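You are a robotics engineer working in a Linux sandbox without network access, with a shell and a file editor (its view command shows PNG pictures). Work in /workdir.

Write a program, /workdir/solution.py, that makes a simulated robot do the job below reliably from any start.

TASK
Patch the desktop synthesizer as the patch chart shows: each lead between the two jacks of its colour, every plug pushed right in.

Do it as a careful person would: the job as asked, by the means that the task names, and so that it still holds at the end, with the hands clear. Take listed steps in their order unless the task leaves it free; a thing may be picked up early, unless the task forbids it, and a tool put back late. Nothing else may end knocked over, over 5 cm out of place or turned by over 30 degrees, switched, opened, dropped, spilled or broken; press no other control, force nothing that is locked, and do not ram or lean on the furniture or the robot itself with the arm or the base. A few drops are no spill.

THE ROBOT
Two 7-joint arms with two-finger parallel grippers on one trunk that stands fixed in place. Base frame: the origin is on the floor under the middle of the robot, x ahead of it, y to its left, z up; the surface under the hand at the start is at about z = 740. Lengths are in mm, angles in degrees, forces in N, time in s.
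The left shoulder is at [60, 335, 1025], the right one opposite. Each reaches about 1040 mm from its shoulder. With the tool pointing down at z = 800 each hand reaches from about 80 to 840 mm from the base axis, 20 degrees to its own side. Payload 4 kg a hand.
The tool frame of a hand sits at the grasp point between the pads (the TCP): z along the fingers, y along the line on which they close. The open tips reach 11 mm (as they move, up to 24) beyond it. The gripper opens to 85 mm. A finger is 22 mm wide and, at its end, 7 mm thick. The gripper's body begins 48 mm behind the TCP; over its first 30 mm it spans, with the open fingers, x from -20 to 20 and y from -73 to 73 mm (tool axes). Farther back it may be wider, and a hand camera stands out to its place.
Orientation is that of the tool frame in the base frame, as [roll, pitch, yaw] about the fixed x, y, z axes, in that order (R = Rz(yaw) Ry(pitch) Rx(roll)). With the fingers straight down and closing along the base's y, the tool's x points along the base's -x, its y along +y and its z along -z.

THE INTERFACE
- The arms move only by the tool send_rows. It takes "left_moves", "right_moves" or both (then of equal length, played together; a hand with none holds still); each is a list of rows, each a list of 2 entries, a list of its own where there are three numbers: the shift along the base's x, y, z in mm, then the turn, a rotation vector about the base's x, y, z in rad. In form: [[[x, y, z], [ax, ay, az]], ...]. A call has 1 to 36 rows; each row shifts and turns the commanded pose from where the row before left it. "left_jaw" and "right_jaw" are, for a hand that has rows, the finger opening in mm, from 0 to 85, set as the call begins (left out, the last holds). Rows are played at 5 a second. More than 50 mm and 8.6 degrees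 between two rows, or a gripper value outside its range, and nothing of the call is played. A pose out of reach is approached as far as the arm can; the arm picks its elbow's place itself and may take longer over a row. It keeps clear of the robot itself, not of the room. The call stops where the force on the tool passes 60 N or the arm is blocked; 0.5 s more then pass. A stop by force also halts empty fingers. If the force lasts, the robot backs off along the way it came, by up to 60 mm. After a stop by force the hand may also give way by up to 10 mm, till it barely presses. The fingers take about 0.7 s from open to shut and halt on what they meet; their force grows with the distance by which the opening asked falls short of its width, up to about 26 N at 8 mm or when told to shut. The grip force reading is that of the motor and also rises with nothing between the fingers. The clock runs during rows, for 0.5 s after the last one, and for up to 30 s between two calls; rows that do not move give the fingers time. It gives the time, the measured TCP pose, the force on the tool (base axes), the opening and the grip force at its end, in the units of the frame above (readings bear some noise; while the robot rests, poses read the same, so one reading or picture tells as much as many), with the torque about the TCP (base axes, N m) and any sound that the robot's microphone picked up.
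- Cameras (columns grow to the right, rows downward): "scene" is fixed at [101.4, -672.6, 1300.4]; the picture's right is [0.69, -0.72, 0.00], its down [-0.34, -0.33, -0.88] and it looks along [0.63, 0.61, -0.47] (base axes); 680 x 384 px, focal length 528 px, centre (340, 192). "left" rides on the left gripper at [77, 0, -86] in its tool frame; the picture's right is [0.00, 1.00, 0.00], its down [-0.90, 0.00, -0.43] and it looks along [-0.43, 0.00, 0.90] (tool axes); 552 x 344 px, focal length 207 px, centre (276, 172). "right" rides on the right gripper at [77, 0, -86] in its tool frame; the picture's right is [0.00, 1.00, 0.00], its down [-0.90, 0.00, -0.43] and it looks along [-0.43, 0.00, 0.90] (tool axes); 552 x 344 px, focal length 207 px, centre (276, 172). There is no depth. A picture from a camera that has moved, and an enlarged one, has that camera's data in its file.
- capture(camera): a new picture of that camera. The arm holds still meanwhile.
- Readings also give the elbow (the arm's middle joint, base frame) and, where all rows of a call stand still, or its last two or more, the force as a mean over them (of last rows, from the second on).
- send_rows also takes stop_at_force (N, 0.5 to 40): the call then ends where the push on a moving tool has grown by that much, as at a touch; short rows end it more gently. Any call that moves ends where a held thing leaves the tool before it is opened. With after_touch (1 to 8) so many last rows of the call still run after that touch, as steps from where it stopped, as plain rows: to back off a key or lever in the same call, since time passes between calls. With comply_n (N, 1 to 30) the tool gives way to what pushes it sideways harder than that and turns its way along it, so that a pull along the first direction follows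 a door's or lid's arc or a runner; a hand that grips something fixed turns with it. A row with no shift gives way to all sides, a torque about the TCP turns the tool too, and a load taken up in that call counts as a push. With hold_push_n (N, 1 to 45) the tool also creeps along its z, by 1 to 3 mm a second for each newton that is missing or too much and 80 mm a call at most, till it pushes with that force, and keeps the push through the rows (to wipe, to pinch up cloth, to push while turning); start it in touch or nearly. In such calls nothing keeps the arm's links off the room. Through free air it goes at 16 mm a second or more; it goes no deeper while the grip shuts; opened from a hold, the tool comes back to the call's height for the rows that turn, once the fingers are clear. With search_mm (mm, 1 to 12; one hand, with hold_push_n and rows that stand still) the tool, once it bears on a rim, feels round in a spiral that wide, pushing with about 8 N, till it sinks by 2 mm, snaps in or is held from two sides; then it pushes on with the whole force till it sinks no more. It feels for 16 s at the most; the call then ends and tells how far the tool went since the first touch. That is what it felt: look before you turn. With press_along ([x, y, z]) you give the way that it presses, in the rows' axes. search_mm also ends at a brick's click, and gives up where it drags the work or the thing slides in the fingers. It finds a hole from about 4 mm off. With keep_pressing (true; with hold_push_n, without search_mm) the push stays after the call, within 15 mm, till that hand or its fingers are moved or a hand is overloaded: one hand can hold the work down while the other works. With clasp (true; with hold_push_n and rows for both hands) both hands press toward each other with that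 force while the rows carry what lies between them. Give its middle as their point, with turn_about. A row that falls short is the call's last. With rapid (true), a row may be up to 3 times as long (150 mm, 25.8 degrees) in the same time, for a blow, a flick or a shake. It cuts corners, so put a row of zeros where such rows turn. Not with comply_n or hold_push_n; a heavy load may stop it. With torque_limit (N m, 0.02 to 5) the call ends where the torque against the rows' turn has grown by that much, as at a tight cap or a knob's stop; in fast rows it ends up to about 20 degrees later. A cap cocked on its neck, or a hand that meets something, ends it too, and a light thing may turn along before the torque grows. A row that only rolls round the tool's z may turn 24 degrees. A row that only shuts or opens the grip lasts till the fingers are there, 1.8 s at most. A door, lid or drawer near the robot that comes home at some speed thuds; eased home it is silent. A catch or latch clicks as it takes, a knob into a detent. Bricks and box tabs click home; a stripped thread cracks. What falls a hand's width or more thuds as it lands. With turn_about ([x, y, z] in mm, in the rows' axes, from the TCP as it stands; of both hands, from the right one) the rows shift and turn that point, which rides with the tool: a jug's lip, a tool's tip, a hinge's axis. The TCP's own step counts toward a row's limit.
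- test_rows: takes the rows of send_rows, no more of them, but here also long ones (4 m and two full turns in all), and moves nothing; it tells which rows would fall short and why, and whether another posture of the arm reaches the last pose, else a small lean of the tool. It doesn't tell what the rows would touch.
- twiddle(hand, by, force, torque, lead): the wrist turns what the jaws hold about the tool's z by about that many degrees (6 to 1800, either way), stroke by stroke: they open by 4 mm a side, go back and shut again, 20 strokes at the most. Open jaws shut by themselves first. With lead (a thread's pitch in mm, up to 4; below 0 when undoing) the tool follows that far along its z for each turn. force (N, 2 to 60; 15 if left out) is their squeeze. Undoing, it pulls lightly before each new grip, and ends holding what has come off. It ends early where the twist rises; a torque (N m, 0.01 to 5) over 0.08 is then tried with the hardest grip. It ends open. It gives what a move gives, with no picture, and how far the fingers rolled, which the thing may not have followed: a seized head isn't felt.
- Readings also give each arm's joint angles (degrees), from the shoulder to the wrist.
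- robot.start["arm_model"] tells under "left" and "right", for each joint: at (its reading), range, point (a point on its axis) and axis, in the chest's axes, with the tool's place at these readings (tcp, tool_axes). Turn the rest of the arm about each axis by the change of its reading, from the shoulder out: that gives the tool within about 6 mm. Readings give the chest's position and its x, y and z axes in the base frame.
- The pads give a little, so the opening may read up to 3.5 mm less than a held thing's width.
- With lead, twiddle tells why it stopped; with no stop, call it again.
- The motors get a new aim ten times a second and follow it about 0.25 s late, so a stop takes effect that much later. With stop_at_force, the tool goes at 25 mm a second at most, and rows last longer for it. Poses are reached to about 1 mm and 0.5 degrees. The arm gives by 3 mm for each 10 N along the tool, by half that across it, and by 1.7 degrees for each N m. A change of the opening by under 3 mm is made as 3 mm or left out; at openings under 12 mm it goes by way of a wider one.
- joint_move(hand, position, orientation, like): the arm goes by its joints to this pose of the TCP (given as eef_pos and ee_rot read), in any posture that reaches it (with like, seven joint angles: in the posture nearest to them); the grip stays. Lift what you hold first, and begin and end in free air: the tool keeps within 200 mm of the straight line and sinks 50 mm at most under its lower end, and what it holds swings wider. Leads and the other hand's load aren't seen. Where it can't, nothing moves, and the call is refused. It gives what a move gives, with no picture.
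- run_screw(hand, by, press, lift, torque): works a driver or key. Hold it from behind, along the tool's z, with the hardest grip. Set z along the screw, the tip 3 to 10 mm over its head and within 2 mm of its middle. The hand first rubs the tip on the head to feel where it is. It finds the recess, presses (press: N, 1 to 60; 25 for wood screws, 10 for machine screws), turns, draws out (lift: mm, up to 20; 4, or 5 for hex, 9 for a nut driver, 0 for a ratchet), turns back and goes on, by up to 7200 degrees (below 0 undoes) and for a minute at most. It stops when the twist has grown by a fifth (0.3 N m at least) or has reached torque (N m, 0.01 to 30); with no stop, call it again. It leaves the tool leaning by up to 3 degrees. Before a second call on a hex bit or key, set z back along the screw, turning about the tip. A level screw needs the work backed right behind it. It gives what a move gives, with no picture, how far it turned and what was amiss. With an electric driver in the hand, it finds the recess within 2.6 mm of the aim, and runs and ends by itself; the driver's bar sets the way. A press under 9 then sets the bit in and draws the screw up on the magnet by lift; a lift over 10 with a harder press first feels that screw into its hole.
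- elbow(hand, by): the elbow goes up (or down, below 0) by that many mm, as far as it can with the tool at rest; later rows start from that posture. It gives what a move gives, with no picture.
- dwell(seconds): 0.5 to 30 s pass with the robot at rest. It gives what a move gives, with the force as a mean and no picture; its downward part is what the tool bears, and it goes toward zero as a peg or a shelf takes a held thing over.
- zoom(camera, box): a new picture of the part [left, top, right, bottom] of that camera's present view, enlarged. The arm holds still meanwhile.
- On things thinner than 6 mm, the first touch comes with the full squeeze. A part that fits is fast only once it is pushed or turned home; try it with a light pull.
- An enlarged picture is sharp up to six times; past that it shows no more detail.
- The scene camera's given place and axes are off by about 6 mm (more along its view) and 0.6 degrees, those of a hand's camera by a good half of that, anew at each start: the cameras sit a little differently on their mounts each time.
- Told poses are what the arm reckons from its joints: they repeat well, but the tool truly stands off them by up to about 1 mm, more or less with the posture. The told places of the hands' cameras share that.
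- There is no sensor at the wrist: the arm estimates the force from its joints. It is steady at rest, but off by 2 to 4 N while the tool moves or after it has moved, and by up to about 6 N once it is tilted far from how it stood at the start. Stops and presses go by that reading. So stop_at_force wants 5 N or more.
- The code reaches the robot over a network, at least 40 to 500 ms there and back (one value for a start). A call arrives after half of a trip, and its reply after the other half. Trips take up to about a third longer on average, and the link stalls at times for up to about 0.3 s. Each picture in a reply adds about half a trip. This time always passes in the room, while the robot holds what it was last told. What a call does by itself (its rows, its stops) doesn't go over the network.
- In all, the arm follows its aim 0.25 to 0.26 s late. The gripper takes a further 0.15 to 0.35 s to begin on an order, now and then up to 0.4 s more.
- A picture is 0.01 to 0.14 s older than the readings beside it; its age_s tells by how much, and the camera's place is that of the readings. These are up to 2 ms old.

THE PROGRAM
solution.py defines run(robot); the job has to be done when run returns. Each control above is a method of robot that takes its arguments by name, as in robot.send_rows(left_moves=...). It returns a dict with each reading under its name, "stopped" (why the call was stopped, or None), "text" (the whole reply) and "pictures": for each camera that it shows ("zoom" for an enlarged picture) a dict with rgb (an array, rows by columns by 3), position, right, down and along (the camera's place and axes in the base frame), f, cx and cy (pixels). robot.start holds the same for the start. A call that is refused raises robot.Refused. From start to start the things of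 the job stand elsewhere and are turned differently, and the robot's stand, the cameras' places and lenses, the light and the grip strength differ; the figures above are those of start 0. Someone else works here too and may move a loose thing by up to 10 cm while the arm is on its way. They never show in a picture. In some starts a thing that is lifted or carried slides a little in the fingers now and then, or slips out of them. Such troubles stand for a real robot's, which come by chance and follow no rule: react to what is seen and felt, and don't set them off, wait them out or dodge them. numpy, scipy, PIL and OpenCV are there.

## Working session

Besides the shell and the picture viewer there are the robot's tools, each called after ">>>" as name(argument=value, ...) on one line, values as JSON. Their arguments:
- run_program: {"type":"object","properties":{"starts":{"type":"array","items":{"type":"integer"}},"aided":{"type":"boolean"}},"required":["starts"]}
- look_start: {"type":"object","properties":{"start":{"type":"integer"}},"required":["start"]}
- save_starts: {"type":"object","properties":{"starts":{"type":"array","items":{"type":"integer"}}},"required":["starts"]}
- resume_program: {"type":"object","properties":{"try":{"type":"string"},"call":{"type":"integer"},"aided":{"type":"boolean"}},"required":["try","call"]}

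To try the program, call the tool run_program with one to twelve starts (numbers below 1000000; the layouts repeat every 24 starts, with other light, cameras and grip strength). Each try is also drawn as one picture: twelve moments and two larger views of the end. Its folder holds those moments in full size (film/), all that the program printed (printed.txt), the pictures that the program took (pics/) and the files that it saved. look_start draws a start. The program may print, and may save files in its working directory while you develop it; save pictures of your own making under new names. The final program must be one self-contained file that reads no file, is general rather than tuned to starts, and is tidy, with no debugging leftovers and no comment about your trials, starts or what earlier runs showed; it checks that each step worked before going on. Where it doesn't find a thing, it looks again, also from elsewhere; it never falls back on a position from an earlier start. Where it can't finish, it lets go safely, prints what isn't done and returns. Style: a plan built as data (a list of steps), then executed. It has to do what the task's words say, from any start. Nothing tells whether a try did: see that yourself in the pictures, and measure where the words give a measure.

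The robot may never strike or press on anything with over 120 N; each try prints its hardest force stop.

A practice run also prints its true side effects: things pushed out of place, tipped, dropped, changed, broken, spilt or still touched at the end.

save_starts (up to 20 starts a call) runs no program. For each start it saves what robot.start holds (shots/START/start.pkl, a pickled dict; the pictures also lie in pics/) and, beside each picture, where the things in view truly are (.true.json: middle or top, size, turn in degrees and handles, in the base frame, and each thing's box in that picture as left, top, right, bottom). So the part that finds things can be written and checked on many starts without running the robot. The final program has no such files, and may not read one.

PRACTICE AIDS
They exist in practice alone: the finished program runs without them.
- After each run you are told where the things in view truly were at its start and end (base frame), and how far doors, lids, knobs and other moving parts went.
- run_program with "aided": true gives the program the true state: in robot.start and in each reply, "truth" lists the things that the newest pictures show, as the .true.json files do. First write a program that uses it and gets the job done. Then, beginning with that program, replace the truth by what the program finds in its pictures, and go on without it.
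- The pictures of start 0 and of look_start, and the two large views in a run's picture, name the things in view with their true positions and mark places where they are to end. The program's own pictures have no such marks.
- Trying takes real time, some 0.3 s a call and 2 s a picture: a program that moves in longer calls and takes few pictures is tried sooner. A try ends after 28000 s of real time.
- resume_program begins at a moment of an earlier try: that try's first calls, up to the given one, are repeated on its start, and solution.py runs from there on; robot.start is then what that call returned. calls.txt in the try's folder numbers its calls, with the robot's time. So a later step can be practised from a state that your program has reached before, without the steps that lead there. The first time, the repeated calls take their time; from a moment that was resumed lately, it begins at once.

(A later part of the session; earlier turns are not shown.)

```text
idle 0 20 [('red', [641.0, -163.0, 760.0], -178.0), ('red', [679.0, -163.0, 760.0], 0.0), ('blu', [713.0, 313.0, 760.0], 178.0), ('blu', [751.0, 314.0, 760.0], 2.0), ('yel', [793.0, -162.0, 760.0], -178.0), ('yel', [831.0, -162.0, 760.0], 0.0), ('gre', [561.0, 312.0, 760.0], 178.0), ('gre', [599.0, 312.0, 760.0], 3.0), ('ora', [789.0, 314.0, 760.0], 179.0), ('ora', [827.0, 314.0, 760.0], 3.0)]
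idle 1 21 [('red', [641.0, -163.0, 760.0], -178.0), ('red', [679.0, -163.0, 760.0], 0.0), ('blu', [713.0, 313.0, 760.0], 178.0), ('blu', [751.0, 314.0, 760.0], 2.0), ('yel', [793.0, -162.0, 760.0], -178.0), ('yel', [831.0, -162.0, 760.0], 0.0), ('gre', [561.0, 312.0, 760.0], 178.0), ('gre', [599.0, 312.0, 760.0], 3.0), ('ora', [789.0, 314.0, 760.0], 179.0), ('ora', [827.0, 314.0, 760.0], 3.0)]
idle 2 19 [('red', [641.0, -163.0, 760.0], -178.0), ('red', [679.0, -163.0, 760.0], 0.0), ('blu', [713.0, 313.0, 760.0], 178.0), ('blu', [751.0, 314.0, 760.0], 2.0), ('yel', [793.0, -162.0, 760.0], -178.0), ('yel', [831.0, -162.0, 760.0], 0.0), ('gre', [561.0, 312.0, 760.0], 178.0), ('gre', [599.0, 312.0, 760.0], 3.0), ('ora', [789.0, 314.0, 760.0], 179.0), ('ora', [827.0, 314.0, 760.0], 3.0)]
idle 3 21 [('red', [641.0, -163.0, 760.0], -178.0), ('red', [679.0, -163.0, 760.0], 0.0), ('blu', [713.0, 313.0, 760.0], 178.0), ('blu', [751.0, 314.0, 760.0], 2.0), ('yel', [793.0, -162.0, 760.0], -178.0), ('yel', [831.0, -162.0, 760.0], 0.0), ('gre', [561.0, 312.0, 760.0], 178.0), ('gre', [599.0, 312.0, 760.0], 3.0), ('ora', [789.0, 314.0, 760.0], 179.0), ('ora', [827.0, 314.0, 760.0], 3.0)]
idle 4 23 [('red', [641.0, -163.0, 760.0], -178.0), ('red', [679.0, -163.0, 760.0], 0.0), ('blu', [713.0, 313.0, 760.0], 178.0), ('blu', [751.0, 314.0, 760.0], 2.0), ('yel', [793.0, -162.0, 760.0], -178.0), ('yel', [831.0, -162.0, 760.0], 0.0), ('gre', [561.0, 312.0, 760.0], 178.0), ('gre', [599.0, 312.0, 760.0], 3.0), ('ora', [789.0, 314.0, 760.0], 179.0), ('ora', [827.0, 314.0, 760.0], 3.0)]
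idle 5 24 [('red', [641.0, -163.0, 760.0], -178.0), ('red', [679.0, -163.0, 760.0], 0.0), ('blu', [713.0, 313.0, 760.0], 178.0), ('blu', [751.0, 314.0, 760.0], 2.0), ('yel', [793.0, -162.0, 760.0], -178.0), ('yel', [831.0, -162.0, 760.0], 0.0), ('gre', [561.0, 312.0, 760.0], 178.0), ('gre', [599.0, 312.0, 760.0], 3.0), ('ora', [789.0, 314.0, 760.0], 179.0), ('ora', [827.0, 314.0, 760.0], 3.0)]
real 189.09376621246338

start 7: the program ran to its end; ended at 212 s after 38 calls; force stops 0; side effects: none; picture: runs/011_start7/film.png
truly, at the start (base frame, mm): red synth lead middle [667.0, -307.0, 756.0]; red patch plug middle [647.0, -199.0, 760.0], turned -178.0 degrees; red patch plug middle [685.0, -198.0, 760.0], turned 0.0 degrees; blue synth lead middle [735.0, 387.0, 756.0]; blue patch plug middle [718.0, 278.0, 760.0], turned 178.0 degrees; blue patch plug middle [756.0, 279.0, 760.0], turned 2.0 degrees; yellow synth lead middle [819.0, -305.0, 756.0]; yellow patch plug middle [799.0, -197.0, 760.0], turned -178.0 degrees; yellow patch plug middle [837.0, -197.0, 760.0], turned 0.0 degrees; green synth lead middle [583.0, 385.0, 756.0]; green patch plug middle [566.0, 276.0, 760.0], turned 178.0 degrees; green patch plug middle [604.0, 277.0, 760.0], turned 3.0 degrees; orange synth lead middle [811.0, 387.0, 756.0]; orange patch plug middle [794.0, 279.0, 760.0], turned 179.0 degrees; orange patch plug middle [832.0, 279.0, 760.0], turned 3.0 degrees; purple synth lead middle [743.0, -306.0, 756.0]
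truly, at the end (base frame, mm): red synth lead middle [667.0, -307.0, 756.0]; red patch plug middle [647.0, -199.0, 760.0], turned -178.0 degrees; red patch plug middle [685.0, -198.0, 760.0], turned 0.0 degrees; blue synth lead middle [735.0, 387.0, 756.0]; blue patch plug middle [718.0, 278.0, 760.0], turned 178.0 degrees; blue patch plug middle [756.0, 279.0, 760.0], turned 2.0 degrees; yellow synth lead middle [819.0, -305.0, 756.0]; yellow patch plug middle [799.0, -197.0, 760.0], turned -178.0 degrees; yellow patch plug middle [837.0, -197.0, 760.0], turned 0.0 degrees; green synth lead middle [583.0, 385.0, 756.0]; green patch plug middle [566.0, 276.0, 760.0], turned 178.0 degrees; green patch plug middle [604.0, 277.0, 760.0], turned 3.0 degrees; orange synth lead middle [811.0, 387.0, 756.0]; orange patch plug middle [794.0, 279.0, 760.0], turned 179.0 degrees; orange patch plug middle [832.0, 279.0, 760.0], turned 3.0 degrees; purple synth lead middle [743.0, -306.0, 756.0]
.2] w 84.8 0.0 q [-34.2, 52.9, -42.7, 63.7, -1.9, 66.3, 82.4] None []
real 40.029237270355225
idle 0 23 [('red', [647.0, -199.0, 760.0], -178.0), ('red', [685.0, -198.0, 760.0], 0.0), ('blu', [718.0, 278.0, 760.0], 178.0), ('blu', [756.0, 279.0, 760.0], 2.0), ('yel', [799.0, -197.0, 760.0], -178.0), ('yel', [837.0, -197.0, 760.0], 0.0), ('gre', [566.0, 276.0, 760.0], 178.0), ('gre', [604.0, 277.0, 760.0], 3.0), ('ora', [794.0, 279.0, 760.0], 179.0), ('ora', [832.0, 279.0, 760.0], 3.0)]
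idle 1 18 [('red', [647.0, -199.0, 760.0], -178.0), ('red', [685.0, -198.0, 760.0], 0.0), ('blu', [718.0, 278.0, 760.0], 178.0), ('blu', [756.0, 279.0, 760.0], 2.0), ('yel', [799.0, -197.0, 760.0], -178.0), ('yel', [837.0, -197.0, 760.0], 0.0), ('gre', [566.0, 276.0, 760.0], 178.0), ('gre', [604.0, 277.0, 760.0], 3.0), ('ora', [794.0, 279.0, 760.0], 179.0), ('ora', [832.0, 279.0, 760.0], 3.0)]
idle 2 24 [('red', [647.0, -199.0, 760.0], -178.0), ('red', [685.0, -198.0, 760.0], 0.0), ('blu', [718.0, 278.0, 760.0], 178.0), ('blu', [756.0, 279.0, 760.0], 2.0), ('yel', [799.0, -197.0, 760.0], -178.0), ('yel', [837.0, -197.0, 760.0], 0.0), ('gre', [566.0, 276.0, 760.0], 178.0), ('gre', [604.0, 277.0, 760.0], 3.0), ('ora', [794.0, 279.0, 760.0], 179.0), ('ora', [832.0, 279.0, 760.0], 3.0)]
idle 3 24 [('red', [647.0, -199.0, 760.0], -178.0), ('red', [685.0, -198.0, 760.0], 0.0), ('blu', [718.0, 278.0, 760.0], 178.0), ('blu', [756.0, 279.0, 760.0], 2.0), ('yel', [799.0, -197.0, 760.0], -178.0), ('yel', [837.0, -197.0, 760.0], 0.0), ('gre', [566.0, 276.0, 760.0], 178.0), ('gre', [604.0, 277.0, 760.0], 3.0), ('ora', [794.0, 279.0, 760.0], 179.0), ('ora', [832.0, 279.0, 760.0], 3.0)]
idle 4 23 [('red', [647.0, -199.0, 760.0], -178.0), ('red', [685.0, -198.0, 760.0], 0.0), ('blu', [718.0, 278.0, 760.0], 178.0), ('blu', [756.0, 279.0, 760.0], 2.0), ('yel', [799.0, -197.0, 760.0], -178.0), ('yel', [837.0, -197.0, 760.0], 0.0), ('gre', [566.0, 276.0, 760.0], 178.0), ('gre', [604.0, 277.0, 760.0], 3.0), ('ora', [794.0, 279.0, 760.0], 179.0), ('ora', [832.0, 279.0, 760.0], 3.0)]
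idle 5 16 [('red', [647.0, -199.0, 760.0], -178.0), ('red', [685.0, -198.0, 760.0], 0.0), ('blu', [718.0, 278.0, 760.0], 178.0), ('blu', [756.0, 279.0, 760.0], 2.0), ('yel', [799.0, -197.0, 760.0], -178.0), ('yel', [837.0, -197.0, 760.0], 0.0), ('gre', [566.0, 276.0, 760.0], 178.0), ('gre', [604.0, 277.0, 760.0], 3.0), ('ora', [794.0, 279.0, 760.0], 179.0), ('ora', [832.0, 279.0, 760.0], 3.0)]
real 177.51408982276917

start 8: the program ran to its end; ended at 217 s after 38 calls; force stops 0; side effects: none; picture: runs/011_start8/film.png
truly, at the start (base frame, mm): red synth lead middle [648.0, -126.0, 756.0]; red patch plug middle [634.0, -17.0, 760.0], turned 179.0 degrees; red patch plug middle [672.0, -18.0, 760.0], turned -3.0 degrees; blue synth lead middle [755.0, 563.0, 756.0]; blue patch plug middle [731.0, 455.0, 760.0], turned 175.0 degrees; blue patch plug middle [769.0, 454.0, 760.0], turned -1.0 degrees; yellow synth lead middle [800.0, -132.0, 756.0]; yellow patch plug middle [786.0, -24.0, 760.0], turned 179.0 degrees; yellow patch plug middle [824.0, -25.0, 760.0], turned -3.0 degrees; green synth lead middle [603.0, 569.0, 756.0]; green patch plug middle [579.0, 462.0, 760.0], turned 175.0 degrees; green patch plug middle [617.0, 460.0, 760.0], turned 0.0 degrees; orange synth lead middle [831.0, 559.0, 756.0]; orange patch plug middle [807.0, 452.0, 760.0], turned 176.0 degrees; orange patch plug middle [845.0, 450.0, 760.0], turned -1.0 degrees; purple synth lead middle [724.0, -129.0, 756.0]
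truly, at the end (base frame, mm): red synth lead middle [648.0, -126.0, 756.0]; red patch plug middle [634.0, -17.0, 760.0], turned 179.0 degrees; red patch plug middle [672.0, -18.0, 760.0], turned -3.0 degrees; blue synth lead middle [755.0, 563.0, 756.0]; blue patch plug middle [731.0, 455.0, 760.0], turned 175.0 degrees; blue patch plug middle [769.0, 454.0, 760.0], turned -1.0 degrees; yellow synth lead middle [800.0, -132.0, 756.0]; yellow patch plug middle [786.0, -24.0, 760.0], turned 179.0 degrees; yellow patch plug middle [824.0, -25.0, 760.0], turned -3.0 degrees; green synth lead middle [603.0, 569.0, 756.0]; green patch plug middle [579.0, 462.0, 760.0], turned 175.0 degrees; green patch plug middle [617.0, 460.0, 760.0], turned 0.0 degrees; orange synth lead middle [831.0, 559.0, 756.0]; orange patch plug middle [807.0, 452.0, 760.0], turned 176.0 degrees; orange patch plug middle [845.0, 450.0, 760.0], turned -1.0 degrees; purple synth lead middle [724.0, -129.0, 756.0]
.5, -2.7, -1.8] w 85.3 0.1 q [-13.9, 47.0, -31.7, 70.5, -11.9, 53.7, 74.7] None []
real 42.79643368721008
idle 0 24 [('red', [634.0, -17.0, 760.0], 179.0), ('red', [672.0, -18.0, 760.0], -3.0), ('blu', [731.0, 455.0, 760.0], 175.0), ('blu', [769.0, 454.0, 760.0], -1.0), ('yel', [786.0, -24.0, 760.0], 179.0), ('yel', [824.0, -25.0, 760.0], -3.0), ('gre', [579.0, 462.0, 760.0], 175.0), ('gre', [617.0, 460.0, 760.0], 0.0), ('ora', [807.0, 452.0, 760.0], 176.0), ('ora', [845.0, 450.0, 760.0], -1.0)]
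idle 1 23 [('red', [634.0, -17.0, 760.0], 179.0), ('red', [672.0, -18.0, 760.0], -3.0), ('blu', [731.0, 455.0, 760.0], 175.0), ('blu', [769.0, 454.0, 760.0], -1.0), ('yel', [786.0, -24.0, 760.0], 179.0), ('yel', [824.0, -25.0, 760.0], -3.0), ('gre', [579.0, 462.0, 760.0], 175.0), ('gre', [617.0, 460.0, 760.0], 0.0), ('ora', [807.0, 452.0, 760.0], 176.0), ('ora', [845.0, 450.0, 760.0], -1.0)]
idle 2 26 [('red', [634.0, -17.0, 760.0], 179.0), ('red', [672.0, -18.0, 760.0], -3.0), ('blu', [731.0, 455.0, 760.0], 175.0), ('blu', [769.0, 454.0, 760.0], -1.0), ('yel', [786.0, -24.0, 760.0], 179.0), ('yel', [824.0, -25.0, 760.0], -3.0), ('gre', [579.0, 462.0, 760.0], 175.0), ('gre', [617.0, 460.0, 760.0], 0.0), ('ora', [807.0, 452.0, 760.0], 176.0), ('ora', [845.0, 450.0, 760.0], -1.0)]
idle 3 26 [('red', [634.0, -17.0, 760.0], 179.0), ('red', [672.0, -18.0, 760.0], -3.0), ('blu', [731.0, 455.0, 760.0], 175.0), ('blu', [769.0, 454.0, 760.0], -1.0), ('yel', [786.0, -24.0, 760.0], 179.0), ('yel', [824.0, -25.0, 760.0], -3.0), ('gre', [579.0, 462.0, 760.0], 175.0), ('gre', [617.0, 460.0, 760.0], 0.0), ('ora', [807.0, 452.0, 760.0], 176.0), ('ora', [845.0, 450.0, 760.0], -1.0)]
idle 4 20 [('red', [634.0, -17.0, 760.0], 179.0), ('red', [672.0, -18.0, 760.0], -3.0), ('blu', [731.0, 455.0, 760.0], 175.0), ('blu', [769.0, 454.0, 760.0], -1.0), ('yel', [786.0, -24.0, 760.0], 179.0), ('yel', [824.0, -25.0, 760.0], -3.0), ('gre', [579.0, 462.0, 760.0], 175.0), ('gre', [617.0, 460.0, 760.0], 0.0), ('ora', [807.0, 452.0, 760.0], 176.0), ('ora', [845.0, 450.0, 760.0], -1.0)]
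idle 5 19 [('red', [634.0, -17.0, 760.0], 179.0), ('red', [672.0, -18.0, 760.0], -3.0), ('blu', [731.0, 455.0, 760.0], 175.0), ('blu', [769.0, 454.0, 760.0], -1.0), ('yel', [786.0, -24.0, 760.0], 179.0), ('yel', [824.0, -25.0, 760.0], -3.0), ('gre', [579.0, 462.0, 760.0], 175.0), ('gre', [617.0, 460.0, 760.0], 0.0), ('ora', [807.0, 452.0, 760.0], 176.0), ('ora', [845.0, 450.0, 760.0], -1.0)]
real 190.88014459609985

start 9: the program ran to its end; ended at 220 s after 38 calls; force stops 0; side effects: none; picture: runs/011_start9/film.png
truly, at the start (base frame, mm): red synth lead middle [662.0, -301.0, 756.0]; red patch plug middle [643.0, -193.0, 760.0], turned -179.0 degrees; red patch plug middle [681.0, -193.0, 760.0], turned -1.0 degrees; blue synth lead middle [738.0, 391.0, 756.0]; blue patch plug middle [719.0, 283.0, 760.0], turned 179.0 degrees; blue patch plug middle [757.0, 283.0, 760.0], turned 1.0 degrees; yellow synth lead middle [815.0, -301.0, 756.0]; yellow patch plug middle [795.0, -193.0, 760.0], turned -179.0 degrees; yellow patch plug middle [833.0, -193.0, 760.0], turned -1.0 degrees; green synth lead middle [586.0, 391.0, 756.0]; green patch plug middle [567.0, 283.0, 760.0], turned 179.0 degrees; green patch plug middle [605.0, 283.0, 760.0], turned 1.0 degrees; orange synth lead middle [814.0, 391.0, 756.0]; orange patch plug middle [795.0, 283.0, 760.0], turned 179.0 degrees; orange patch plug middle [833.0, 283.0, 760.0], turned 1.0 degrees; purple synth lead middle [739.0, -301.0, 756.0]
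truly, at the end (base frame, mm): red synth lead middle [662.0, -301.0, 756.0]; red patch plug middle [643.0, -193.0, 760.0], turned -179.0 degrees; red patch plug middle [681.0, -193.0, 760.0], turned -1.0 degrees; blue synth lead middle [738.0, 391.0, 756.0]; blue patch plug middle [719.0, 283.0, 760.0], turned 179.0 degrees; blue patch plug middle [757.0, 283.0, 760.0], turned 1.0 degrees; yellow synth lead middle [815.0, -301.0, 756.0]; yellow patch plug middle [795.0, -193.0, 760.0], turned -179.0 degrees; yellow patch plug middle [833.0, -193.0, 760.0], turned -1.0 degrees; green synth lead middle [586.0, 391.0, 756.0]; green patch plug middle [567.0, 283.0, 760.0], turned 179.0 degrees; green patch plug middle [605.0, 283.0, 760.0], turned 1.0 degrees; orange synth lead middle [814.0, 391.0, 756.0]; orange patch plug middle [795.0, 283.0, 760.0], turned 179.0 degrees; orange patch plug middle [833.0, 283.0, 760.0], turned 1.0 degrees; purple synth lead middle [739.0, -301.0, 756.0]
 0.1 q [-38.0, 57.2, -55.9, 64.0, 10.6, 66.4, 74.2] None []
real 48.73147535324097
idle 0 25 [('red', [643.0, -193.0, 760.0], -179.0), ('red', [681.0, -193.0, 760.0], -1.0), ('blu', [719.0, 283.0, 760.0], 179.0), ('blu', [757.0, 283.0, 760.0], 1.0), ('yel', [795.0, -193.0, 760.0], -179.0), ('yel', [833.0, -193.0, 760.0], -1.0), ('gre', [567.0, 283.0, 760.0], 179.0), ('gre', [605.0, 283.0, 760.0], 1.0), ('ora', [795.0, 283.0, 760.0], 179.0), ('ora', [833.0, 283.0, 760.0], 1.0)]
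idle 1 22 [('red', [643.0, -193.0, 760.0], -179.0), ('red', [681.0, -193.0, 760.0], -1.0), ('blu', [719.0, 283.0, 760.0], 179.0), ('blu', [757.0, 283.0, 760.0], 1.0), ('yel', [795.0, -193.0, 760.0], -179.0), ('yel', [833.0, -193.0, 760.0], -1.0), ('gre', [567.0, 283.0, 760.0], 179.0), ('gre', [605.0, 283.0, 760.0], 1.0), ('ora', [795.0, 283.0, 760.0], 179.0), ('ora', [833.0, 283.0, 760.0], 1.0)]
idle 2 26 [('red', [643.0, -193.0, 760.0], -179.0), ('red', [681.0, -193.0, 760.0], -1.0), ('blu', [719.0, 283.0, 760.0], 179.0), ('blu', [757.0, 283.0, 760.0], 1.0), ('yel', [795.0, -193.0, 760.0], -179.0), ('yel', [833.0, -193.0, 760.0], -1.0), ('gre', [567.0, 283.0, 760.0], 179.0), ('gre', [605.0, 283.0, 760.0], 1.0), ('ora', [795.0, 283.0, 760.0], 179.0), ('ora', [833.0, 283.0, 760.0], 1.0)]
idle 3 24 [('red', [643.0, -193.0, 760.0], -179.0), ('red', [681.0, -193.0, 760.0], -1.0), ('blu', [719.0, 283.0, 760.0], 179.0), ('blu', [757.0, 283.0, 760.0], 1.0), ('yel', [795.0, -193.0, 760.0], -179.0), ('yel', [833.0, -193.0, 760.0], -1.0), ('gre', [567.0, 283.0, 760.0], 179.0), ('gre', [605.0, 283.0, 760.0], 1.0), ('ora', [795.0, 283.0, 760.0], 179.0), ('ora', [833.0, 283.0, 760.0], 1.0)]
idle 4 26 [('red', [643.0, -193.0, 760.0], -179.0), ('red', [681.0, -193.0, 760.0], -1.0), ('blu', [719.0, 283.0, 760.0], 179.0), ('blu', [757.0, 283.0, 760.0], 1.0), ('yel', [795.0, -193.0, 760.0], -179.0), ('yel', [833.0, -193.0, 760.0], -1.0), ('gre', [567.0, 283.0, 760.0], 179.0), ('gre', [605.0, 283.0, 760.0], 1.0), ('ora', [795.0, 283.0, 760.0], 179.0), ('ora', [833.0, 283.0, 760.0], 1.0)]
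idle 5 26 [('red', [643.0, -193.0, 760.0], -179.0), ('red', [681.0, -193.0, 760.0], -1.0), ('blu', [719.0, 283.0, 760.0], 179.0), ('blu', [757.0, 283.0, 760.0], 1.0), ('yel', [795.0, -193.0, 760.0], -179.0), ('yel', [833.0, -193.0, 760.0], -1.0), ('gre', [567.0, 283.0, 760.0], 179.0), ('gre', [605.0, 283.0, 760.0], 1.0), ('ora', [795.0, 283.0, 760.0], 179.0), ('ora', [833.0, 283.0, 760.0], 1.0)]
real 208.5561089515686

start 10: the program ran to its end; ended at 214 s after 38 calls; force stops 0; side effects: none; picture: runs/011_start10/film.png
truly, at the start (base frame, mm): red synth lead middle [658.0, -226.0, 756.0]; red patch plug middle [638.0, -118.0, 760.0], turned -178.0 degrees; red patch plug middle [676.0, -118.0, 760.0], turned 0.0 degrees; blue synth lead middle [726.0, 467.0, 756.0]; blue patch plug middle [709.0, 359.0, 760.0], turned 178.0 degrees; blue patch plug middle [747.0, 359.0, 760.0], turned 2.0 degrees; yellow synth lead middle [810.0, -224.0, 756.0]; yellow patch plug middle [790.0, -116.0, 760.0], turned -178.0 degrees; yellow patch plug middle [828.0, -116.0, 760.0], turned 0.0 degrees; green synth lead middle [574.0, 465.0, 756.0]; green patch plug middle [557.0, 357.0, 760.0], turned 178.0 degrees; green patch plug middle [595.0, 357.0, 760.0], turned 3.0 degrees; orange synth lead middle [802.0, 468.0, 756.0]; orange patch plug middle [785.0, 360.0, 760.0], turned 179.0 degrees; orange patch plug middle [823.0, 360.0, 760.0], turned 3.0 degrees; purple synth lead middle [734.0, -225.0, 756.0]
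truly, at the end (base frame, mm): red synth lead middle [658.0, -226.0, 756.0]; red patch plug middle [638.0, -118.0, 760.0], turned -178.0 degrees; red patch plug middle [676.0, -118.0, 760.0], turned 0.0 degrees; blue synth lead middle [726.0, 467.0, 756.0]; blue patch plug middle [709.0, 359.0, 760.0], turned 178.0 degrees; blue patch plug middle [747.0, 359.0, 760.0], turned 2.0 degrees; yellow synth lead middle [810.0, -224.0, 756.0]; yellow patch plug middle [790.0, -116.0, 760.0], turned -178.0 degrees; yellow patch plug middle [828.0, -116.0, 760.0], turned 0.0 degrees; green synth lead middle [574.0, 465.0, 756.0]; green patch plug middle [557.0, 357.0, 760.0], turned 178.0 degrees; green patch plug middle [595.0, 357.0, 760.0], turned 3.0 degrees; orange synth lead middle [802.0, 468.0, 756.0]; orange patch plug middle [785.0, 360.0, 760.0], turned 179.0 degrees; orange patch plug middle [823.0, 360.0, 760.0], turned 3.0 degrees; purple synth lead middle [734.0, -225.0, 756.0]
 at its end (1 is at the shoulder); short by 6.0 mm and 2.0 degrees)']
real 40.09241437911987
idle 0 25 [('red', [638.0, -118.0, 760.0], -178.0), ('red', [676.0, -118.0, 760.0], 0.0), ('blu', [709.0, 359.0, 760.0], 178.0), ('blu', [747.0, 359.0, 760.0], 2.0), ('yel', [790.0, -116.0, 760.0], -178.0), ('yel', [828.0, -116.0, 760.0], 0.0), ('gre', [557.0, 357.0, 760.0], 178.0), ('gre', [595.0, 357.0, 760.0], 3.0), ('ora', [785.0, 360.0, 760.0], 179.0), ('ora', [823.0, 360.0, 760.0], 3.0)]
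idle 1 23 [('red', [638.0, -118.0, 760.0], -178.0), ('red', [676.0, -118.0, 760.0], 0.0), ('blu', [709.0, 359.0, 760.0], 178.0), ('blu', [747.0, 359.0, 760.0], 2.0), ('yel', [790.0, -116.0, 760.0], -178.0), ('yel', [828.0, -116.0, 760.0], 0.0), ('gre', [557.0, 357.0, 760.0], 178.0), ('gre', [595.0, 357.0, 760.0], 3.0), ('ora', [785.0, 360.0, 760.0], 179.0), ('ora', [823.0, 360.0, 760.0], 3.0)]
idle 2 23 [('red', [638.0, -118.0, 760.0], -178.0), ('red', [676.0, -118.0, 760.0], 0.0), ('blu', [709.0, 359.0, 760.0], 178.0), ('blu', [747.0, 359.0, 760.0], 2.0), ('yel', [790.0, -116.0, 760.0], -178.0), ('yel', [828.0, -116.0, 760.0], 0.0), ('gre', [557.0, 357.0, 760.0], 178.0), ('gre', [595.0, 357.0, 760.0], 3.0), ('ora', [785.0, 360.0, 760.0], 179.0), ('ora', [823.0, 360.0, 760.0], 3.0)]
idle 3 24 [('red', [638.0, -118.0, 760.0], -178.0), ('red', [676.0, -118.0, 760.0], 0.0), ('blu', [709.0, 359.0, 760.0], 178.0), ('blu', [747.0, 359.0, 760.0], 2.0), ('yel', [790.0, -116.0, 760.0], -178.0), ('yel', [828.0, -116.0, 760.0], 0.0), ('gre', [557.0, 357.0, 760.0], 178.0), ('gre', [595.0, 357.0, 760.0], 3.0), ('ora', [785.0, 360.0, 760.0], 179.0), ('ora', [823.0, 360.0, 760.0], 3.0)]
idle 4 20 [('red', [638.0, -118.0, 760.0], -178.0), ('red', [676.0, -118.0, 760.0], 0.0), ('blu', [709.0, 359.0, 760.0], 178.0), ('blu', [747.0, 359.0, 760.0], 2.0), ('yel', [790.0, -116.0, 760.0], -178.0), ('yel', [828.0, -116.0, 760.0], 0.0), ('gre', [557.0, 357.0, 760.0], 178.0), ('gre', [595.0, 357.0, 760.0], 3.0), ('ora', [785.0, 360.0, 760.0], 179.0), ('ora', [823.0, 360.0, 760.0], 3.0)]
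idle 5 16 [('red', [638.0, -118.0, 760.0], -178.0), ('red', [676.0, -118.0, 760.0], 0.0), ('blu', [709.0, 359.0, 760.0], 178.0), ('blu', [747.0, 359.0, 760.0], 2.0), ('yel', [790.0, -116.0, 760.0], -178.0), ('yel', [828.0, -116.0, 760.0], 0.0), ('gre', [557.0, 357.0, 760.0], 178.0), ('gre', [595.0, 357.0, 760.0], 3.0), ('ora', [785.0, 360.0, 760.0], 179.0), ('ora', [823.0, 360.0, 760.0], 3.0)]
real 180.45493984222412

start 11: the program ran to its end; ended at 219 s after 38 calls; force stops 0; side effects: none; picture: runs/011_start11/film.png
truly, at the start (base frame, mm): red synth lead middle [661.0, -314.0, 756.0]; red patch plug middle [638.0, -206.0, 760.0], turned -176.0 degrees; red patch plug middle [675.0, -205.0, 760.0], turned 1.0 degrees; blue synth lead middle [711.0, 381.0, 756.0]; blue patch plug middle [696.0, 273.0, 760.0], turned 180.0 degrees; blue patch plug middle [734.0, 274.0, 760.0], turned 4.0 degrees; yellow synth lead middle [812.0, -308.0, 756.0]; yellow patch plug middle [789.0, -200.0, 760.0], turned -177.0 degrees; yellow patch plug middle [827.0, -199.0, 760.0], turned 1.0 degrees; green synth lead middle [559.0, 376.0, 756.0]; green patch plug middle [544.0, 267.0, 760.0], turned 180.0 degrees; green patch plug middle [582.0, 268.0, 760.0], turned 5.0 degrees; orange synth lead middle [787.0, 384.0, 756.0]; orange patch plug middle [772.0, 275.0, 760.0], turned -179.0 degrees; orange patch plug middle [810.0, 277.0, 760.0], turned 4.0 degrees; purple synth lead middle [737.0, -311.0, 756.0]
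truly, at the end (base frame, mm): red synth lead middle [661.0, -314.0, 756.0]; red patch plug middle [638.0, -206.0, 760.0], turned -176.0 degrees; red patch plug middle [675.0, -205.0, 760.0], turned 1.0 degrees; blue synth lead middle [711.0, 381.0, 756.0]; blue patch plug middle [696.0, 273.0, 760.0], turned 180.0 degrees; blue patch plug middle [734.0, 274.0, 760.0], turned 4.0 degrees; yellow synth lead middle [812.0, -308.0, 756.0]; yellow patch plug middle [789.0, -200.0, 760.0], turned -177.0 degrees; yellow patch plug middle [827.0, -199.0, 760.0], turned 1.0 degrees; green synth lead middle [559.0, 376.0, 756.0]; green patch plug middle [544.0, 267.0, 760.0], turned 180.0 degrees; green patch plug middle [582.0, 268.0, 760.0], turned 5.0 degrees; orange synth lead middle [787.0, 384.0, 756.0]; orange patch plug middle [772.0, 275.0, 760.0], turned -179.0 degrees; orange patch plug middle [810.0, 277.0, 760.0], turned 4.0 degrees; purple synth lead middle [737.0, -311.0, 756.0]
 w 85.2 0.1 q [-37.2, 52.4, -45.9, 67.1, 0.0, 65.1, 81.8] None []
real 53.01170110702515
idle 0 20 [('red', [638.0, -206.0, 760.0], -176.0), ('red', [675.0, -205.0, 760.0], 1.0), ('blu', [696.0, 273.0, 760.0], 180.0), ('blu', [734.0, 274.0, 760.0], 4.0), ('yel', [789.0, -200.0, 760.0], -177.0), ('yel', [827.0, -199.0, 760.0], 1.0), ('gre', [544.0, 267.0, 760.0], 180.0), ('gre', [582.0, 268.0, 760.0], 5.0), ('ora', [772.0, 275.0, 760.0], -179.0), ('ora', [810.0, 277.0, 760.0], 4.0)]
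idle 1 24 [('red', [638.0, -206.0, 760.0], -176.0), ('red', [675.0, -205.0, 760.0], 1.0), ('blu', [696.0, 273.0, 760.0], 180.0), ('blu', [734.0, 274.0, 760.0], 4.0), ('yel', [789.0, -200.0, 760.0], -177.0), ('yel', [827.0, -199.0, 760.0], 1.0), ('gre', [544.0, 267.0, 760.0], 180.0), ('gre', [582.0, 268.0, 760.0], 5.0), ('ora', [772.0, 275.0, 760.0], -179.0), ('ora', [810.0, 277.0, 760.0], 4.0)]
idle 2 23 [('red', [638.0, -206.0, 760.0], -176.0), ('red', [675.0, -205.0, 760.0], 1.0), ('blu', [696.0, 273.0, 760.0], 180.0), ('blu', [734.0, 274.0, 760.0], 4.0), ('yel', [789.0, -200.0, 760.0], -177.0), ('yel', [827.0, -199.0, 760.0], 1.0), ('gre', [544.0, 267.0, 760.0], 180.0), ('gre', [582.0, 268.0, 760.0], 5.0), ('ora', [772.0, 275.0, 760.0], -179.0), ('ora', [810.0, 277.0, 760.0], 4.0)]
idle 3 24 [('red', [638.0, -206.0, 760.0], -176.0), ('red', [675.0, -205.0, 760.0], 1.0), ('blu', [696.0, 273.0, 760.0], 180.0), ('blu', [734.0, 274.0, 760.0], 4.0), ('yel', [789.0, -200.0, 760.0], -177.0), ('yel', [827.0, -199.0, 760.0], 1.0), ('gre', [544.0, 267.0, 760.0], 180.0), ('gre', [582.0, 268.0, 760.0], 5.0), ('ora', [772.0, 275.0, 760.0], -179.0), ('ora', [810.0, 277.0, 760.0], 4.0)]
idle 4 25 [('red', [638.0, -206.0, 760.0], -176.0), ('red', [675.0, -205.0, 760.0], 1.0), ('blu', [696.0, 273.0, 760.0], 180.0), ('blu', [734.0, 274.0, 760.0], 4.0), ('yel', [789.0, -200.0, 760.0], -177.0), ('yel', [827.0, -199.0, 760.0], 1.0), ('gre', [544.0, 267.0, 760.0], 180.0), ('gre', [582.0, 268.0, 760.0], 5.0), ('ora', [772.0, 275.0, 760.0], -179.0), ('ora', [810.0, 277.0, 760.0], 4.0)]
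idle 5 24 [('red', [638.0, -206.0, 760.0], -176.0), ('red', [675.0, -205.0, 760.0], 1.0), ('blu', [696.0, 273.0, 760.0], 180.0), ('blu', [734.0, 274.0, 760.0], 4.0), ('yel', [789.0, -200.0, 760.0], -177.0), ('yel', [827.0, -199.0, 760.0], 1.0), ('gre', [544.0, 267.0, 760.0], 180.0), ('gre', [582.0, 268.0, 760.0], 5.0), ('ora', [772.0, 275.0, 760.0], -179.0), ('ora', [810.0, 277.0, 760.0], 4.0)]
real 201.8835973739624

start 13: the program ran to its end; ended at 216 s after 38 calls; force stops 0; side effects: none; picture: runs/011_start13/film.png
truly, at the start (base frame, mm): red synth lead middle [663.0, -334.0, 756.0]; red patch plug middle [642.0, -226.0, 760.0], turned -178.0 degrees; red patch plug middle [680.0, -226.0, 760.0], turned 0.0 degrees; blue synth lead middle [727.0, 360.0, 756.0]; blue patch plug middle [710.0, 251.0, 760.0], turned 179.0 degrees; blue patch plug middle [748.0, 252.0, 760.0], turned 2.0 degrees; yellow synth lead middle [815.0, -332.0, 756.0]; yellow patch plug middle [794.0, -224.0, 760.0], turned -178.0 degrees; yellow patch plug middle [832.0, -223.0, 760.0], turned 0.0 degrees; green synth lead middle [575.0, 357.0, 756.0]; green patch plug middle [558.0, 249.0, 760.0], turned 178.0 degrees; green patch plug middle [596.0, 249.0, 760.0], turned 3.0 degrees; orange synth lead middle [803.0, 361.0, 756.0]; orange patch plug middle [786.0, 252.0, 760.0], turned 179.0 degrees; orange patch plug middle [824.0, 253.0, 760.0], turned 3.0 degrees; purple synth lead middle [739.0, -333.0, 756.0]
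truly, at the end (base frame, mm): red synth lead middle [663.0, -334.0, 756.0]; red patch plug middle [642.0, -226.0, 760.0], turned -178.0 degrees; red patch plug middle [680.0, -226.0, 760.0], turned 0.0 degrees; blue synth lead middle [727.0, 360.0, 756.0]; blue patch plug middle [710.0, 251.0, 760.0], turned 179.0 degrees; blue patch plug middle [748.0, 252.0, 760.0], turned 2.0 degrees; yellow synth lead middle [815.0, -332.0, 756.0]; yellow patch plug middle [794.0, -224.0, 760.0], turned -178.0 degrees; yellow patch plug middle [832.0, -223.0, 760.0], turned 0.0 degrees; green synth lead middle [575.0, 357.0, 756.0]; green patch plug middle [558.0, 249.0, 760.0], turned 178.0 degrees; green patch plug middle [596.0, 249.0, 760.0], turned 3.0 degrees; orange synth lead middle [803.0, 361.0, 756.0]; orange patch plug middle [786.0, 252.0, 760.0], turned 179.0 degrees; orange patch plug middle [824.0, 253.0, 760.0], turned 3.0 degrees; purple synth lead middle [739.0, -333.0, 756.0]
 1.0] w 84.7 0.1 q [-42.2, 59.8, -61.6, 63.1, 16.4, 68.9, 73.5] None []
real 45.40673327445984
idle 0 26 [('red', [642.0, -226.0, 760.0], -178.0), ('red', [680.0, -226.0, 760.0], 0.0), ('blu', [710.0, 251.0, 760.0], 179.0), ('blu', [748.0, 252.0, 760.0], 2.0), ('yel', [794.0, -224.0, 760.0], -178.0), ('yel', [832.0, -223.0, 760.0], 0.0), ('gre', [558.0, 249.0, 760.0], 178.0), ('gre', [596.0, 249.0, 760.0], 3.0), ('ora', [786.0, 252.0, 760.0], 179.0), ('ora', [824.0, 253.0, 760.0], 3.0)]
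idle 1 21 [('red', [642.0, -226.0, 760.0], -178.0), ('red', [680.0, -226.0, 760.0], 0.0), ('blu', [710.0, 251.0, 760.0], 179.0), ('blu', [748.0, 252.0, 760.0], 2.0), ('yel', [794.0, -224.0, 760.0], -178.0), ('yel', [832.0, -223.0, 760.0], 0.0), ('gre', [558.0, 249.0, 760.0], 178.0), ('gre', [596.0, 249.0, 760.0], 3.0), ('ora', [786.0, 252.0, 760.0], 179.0), ('ora', [824.0, 253.0, 760.0], 3.0)]
idle 2 26 [('red', [642.0, -226.0, 760.0], -178.0), ('red', [680.0, -226.0, 760.0], 0.0), ('blu', [710.0, 251.0, 760.0], 179.0), ('blu', [748.0, 252.0, 760.0], 2.0), ('yel', [794.0, -224.0, 760.0], -178.0), ('yel', [832.0, -223.0, 760.0], 0.0), ('gre', [558.0, 249.0, 760.0], 178.0), ('gre', [596.0, 249.0, 760.0], 3.0), ('ora', [786.0, 252.0, 760.0], 179.0), ('ora', [824.0, 253.0, 760.0], 3.0)]
idle 3 28 [('red', [642.0, -226.0, 760.0], -178.0), ('red', [680.0, -226.0, 760.0], 0.0), ('blu', [710.0, 251.0, 760.0], 179.0), ('blu', [748.0, 252.0, 760.0], 2.0), ('yel', [794.0, -224.0, 760.0], -178.0), ('yel', [832.0, -223.0, 760.0], 0.0), ('gre', [558.0, 249.0, 760.0], 178.0), ('gre', [596.0, 249.0, 760.0], 3.0), ('ora', [786.0, 252.0, 760.0], 179.0), ('ora', [824.0, 253.0, 760.0], 3.0)]
idle 4 25 [('red', [642.0, -226.0, 760.0], -178.0), ('red', [680.0, -226.0, 760.0], 0.0), ('blu', [710.0, 251.0, 760.0], 179.0), ('blu', [748.0, 252.0, 760.0], 2.0), ('yel', [794.0, -224.0, 760.0], -178.0), ('yel', [832.0, -223.0, 760.0], 0.0), ('gre', [558.0, 249.0, 760.0], 178.0), ('gre', [596.0, 249.0, 760.0], 3.0), ('ora', [786.0, 252.0, 760.0], 179.0), ('ora', [824.0, 253.0, 760.0], 3.0)]
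idle 5 26 [('red', [642.0, -226.0, 760.0], -178.0), ('red', [680.0, -226.0, 760.0], 0.0), ('blu', [710.0, 251.0, 760.0], 179.0), ('blu', [748.0, 252.0, 760.0], 2.0), ('yel', [794.0, -224.0, 760.0], -178.0), ('yel', [832.0, -223.0, 760.0], 0.0), ('gre', [558.0, 249.0, 760.0], 178.0), ('gre', [596.0, 249.0, 760.0], 3.0), ('ora', [786.0, 252.0, 760.0], 179.0), ('ora', [824.0, 253.0, 760.0], 3.0)]
real 207.7977638244629

start 17: the program ran to its end; ended at 219 s after 38 calls; force stops 0; side effects: none; picture: runs/011_start17/film.png
truly, at the start (base frame, mm): red synth lead middle [643.0, -230.0, 756.0]; red patch plug middle [628.0, -121.0, 760.0], turned 179.0 degrees; red patch plug middle [666.0, -122.0, 760.0], turned -3.0 degrees; blue synth lead middle [744.0, 460.0, 756.0]; blue patch plug middle [721.0, 352.0, 760.0], turned 176.0 degrees; blue patch plug middle [759.0, 351.0, 760.0], turned -1.0 degrees; yellow synth lead middle [795.0, -235.0, 756.0]; yellow patch plug middle [780.0, -126.0, 760.0], turned 179.0 degrees; yellow patch plug middle [818.0, -128.0, 760.0], turned -3.0 degrees; green synth lead middle [592.0, 465.0, 756.0]; green patch plug middle [569.0, 358.0, 760.0], turned 175.0 degrees; green patch plug middle [607.0, 356.0, 760.0], turned 0.0 degrees; orange synth lead middle [820.0, 457.0, 756.0]; orange patch plug middle [797.0, 350.0, 760.0], turned 176.0 degrees; orange patch plug middle [835.0, 348.0, 760.0], turned 0.0 degrees; purple synth lead middle [719.0, -232.0, 756.0]
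truly, at the end (base frame, mm): red synth lead middle [643.0, -230.0, 756.0]; red patch plug middle [628.0, -121.0, 760.0], turned 179.0 degrees; red patch plug middle [666.0, -122.0, 760.0], turned -3.0 degrees; blue synth lead middle [744.0, 460.0, 756.0]; blue patch plug middle [721.0, 352.0, 760.0], turned 176.0 degrees; blue patch plug middle [759.0, 351.0, 760.0], turned -1.0 degrees; yellow synth lead middle [795.0, -235.0, 756.0]; yellow patch plug middle [780.0, -126.0, 760.0], turned 179.0 degrees; yellow patch plug middle [818.0, -128.0, 760.0], turned -3.0 degrees; green patch plug middle [569.0, 358.0, 760.0], turned 175.0 degrees; green patch plug middle [607.0, 356.0, 760.0], turned 0.0 degrees; orange synth lead middle [820.0, 457.0, 756.0]; orange patch plug middle [797.0, 350.0, 760.0], turned 176.0 degrees; orange patch plug middle [835.0, 348.0, 760.0], turned 0.0 degrees; purple synth lead middle [719.0, -232.0, 756.0]; purple patch plug middle [704.0, -124.0, 760.0], turned 179.0 degrees
its end (1 is at the shoulder); short by 6.0 mm and 2.0 degrees)']
real 51.226966381073
idle 0 25 [('red', [628.0, -121.0, 760.0], 179.0), ('red', [666.0, -122.0, 760.0], -3.0), ('blu', [721.0, 352.0, 760.0], 176.0), ('blu', [759.0, 351.0, 760.0], -1.0), ('yel', [780.0, -126.0, 760.0], 179.0), ('yel', [818.0, -128.0, 760.0], -3.0), ('gre', [569.0, 358.0, 760.0], 175.0), ('gre', [607.0, 356.0, 760.0], 0.0), ('ora', [797.0, 350.0, 760.0], 176.0), ('ora', [835.0, 348.0, 760.0], 0.0)]
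idle 1 23 [('red', [628.0, -121.0, 760.0], 179.0), ('red', [666.0, -122.0, 760.0], -3.0), ('blu', [721.0, 352.0, 760.0], 176.0), ('blu', [759.0, 351.0, 760.0], -1.0), ('yel', [780.0, -126.0, 760.0], 179.0), ('yel', [818.0, -128.0, 760.0], -3.0), ('gre', [569.0, 358.0, 760.0], 175.0), ('gre', [607.0, 356.0, 760.0], 0.0), ('ora', [797.0, 350.0, 760.0], 176.0), ('ora', [835.0, 348.0, 760.0], 0.0)]
idle 2 21 [('red', [628.0, -121.0, 760.0], 179.0), ('red', [666.0, -122.0, 760.0], -3.0), ('blu', [721.0, 352.0, 760.0], 176.0), ('blu', [759.0, 351.0, 760.0], -1.0), ('yel', [780.0, -126.0, 760.0], 179.0), ('yel', [818.0, -128.0, 760.0], -3.0), ('gre', [569.0, 358.0, 760.0], 175.0), ('gre', [607.0, 356.0, 760.0], 0.0), ('ora', [797.0, 350.0, 760.0], 176.0), ('ora', [835.0, 348.0, 760.0], 0.0)]
idle 3 24 [('red', [628.0, -121.0, 760.0], 179.0), ('red', [666.0, -122.0, 760.0], -3.0), ('blu', [721.0, 352.0, 760.0], 176.0), ('blu', [759.0, 351.0, 760.0], -1.0), ('yel', [780.0, -126.0, 760.0], 179.0), ('yel', [818.0, -128.0, 760.0], -3.0), ('gre', [569.0, 358.0, 760.0], 175.0), ('gre', [607.0, 356.0, 760.0], 0.0), ('ora', [797.0, 350.0, 760.0], 176.0), ('ora', [835.0, 348.0, 760.0], 0.0)]
idle 4 24 [('red', [628.0, -121.0, 760.0], 179.0), ('red', [666.0, -122.0, 760.0], -3.0), ('blu', [721.0, 352.0, 760.0], 176.0), ('blu', [759.0, 351.0, 760.0], -1.0), ('yel', [780.0, -126.0, 760.0], 179.0), ('yel', [818.0, -128.0, 760.0], -3.0), ('gre', [569.0, 358.0, 760.0], 175.0), ('gre', [607.0, 356.0, 760.0], 0.0), ('ora', [797.0, 350.0, 760.0], 176.0), ('ora', [835.0, 348.0, 760.0], 0.0)]
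idle 5 23 [('red', [628.0, -121.0, 760.0], 179.0), ('red', [666.0, -122.0, 760.0], -3.0), ('blu', [721.0, 352.0, 760.0], 176.0), ('blu', [759.0, 351.0, 760.0], -1.0), ('yel', [780.0, -126.0, 760.0], 179.0), ('yel', [818.0, -128.0, 760.0], -3.0), ('gre', [569.0, 358.0, 760.0], 175.0), ('gre', [607.0, 356.0, 760.0], 0.0), ('ora', [797.0, 350.0, 760.0], 176.0), ('ora', [835.0, 348.0, 760.0], 0.0)]
real 200.97210431098938

start 18: the program ran to its end; ended at 212 s after 38 calls; force stops 0; side effects: none; picture: runs/011_start18/film.png
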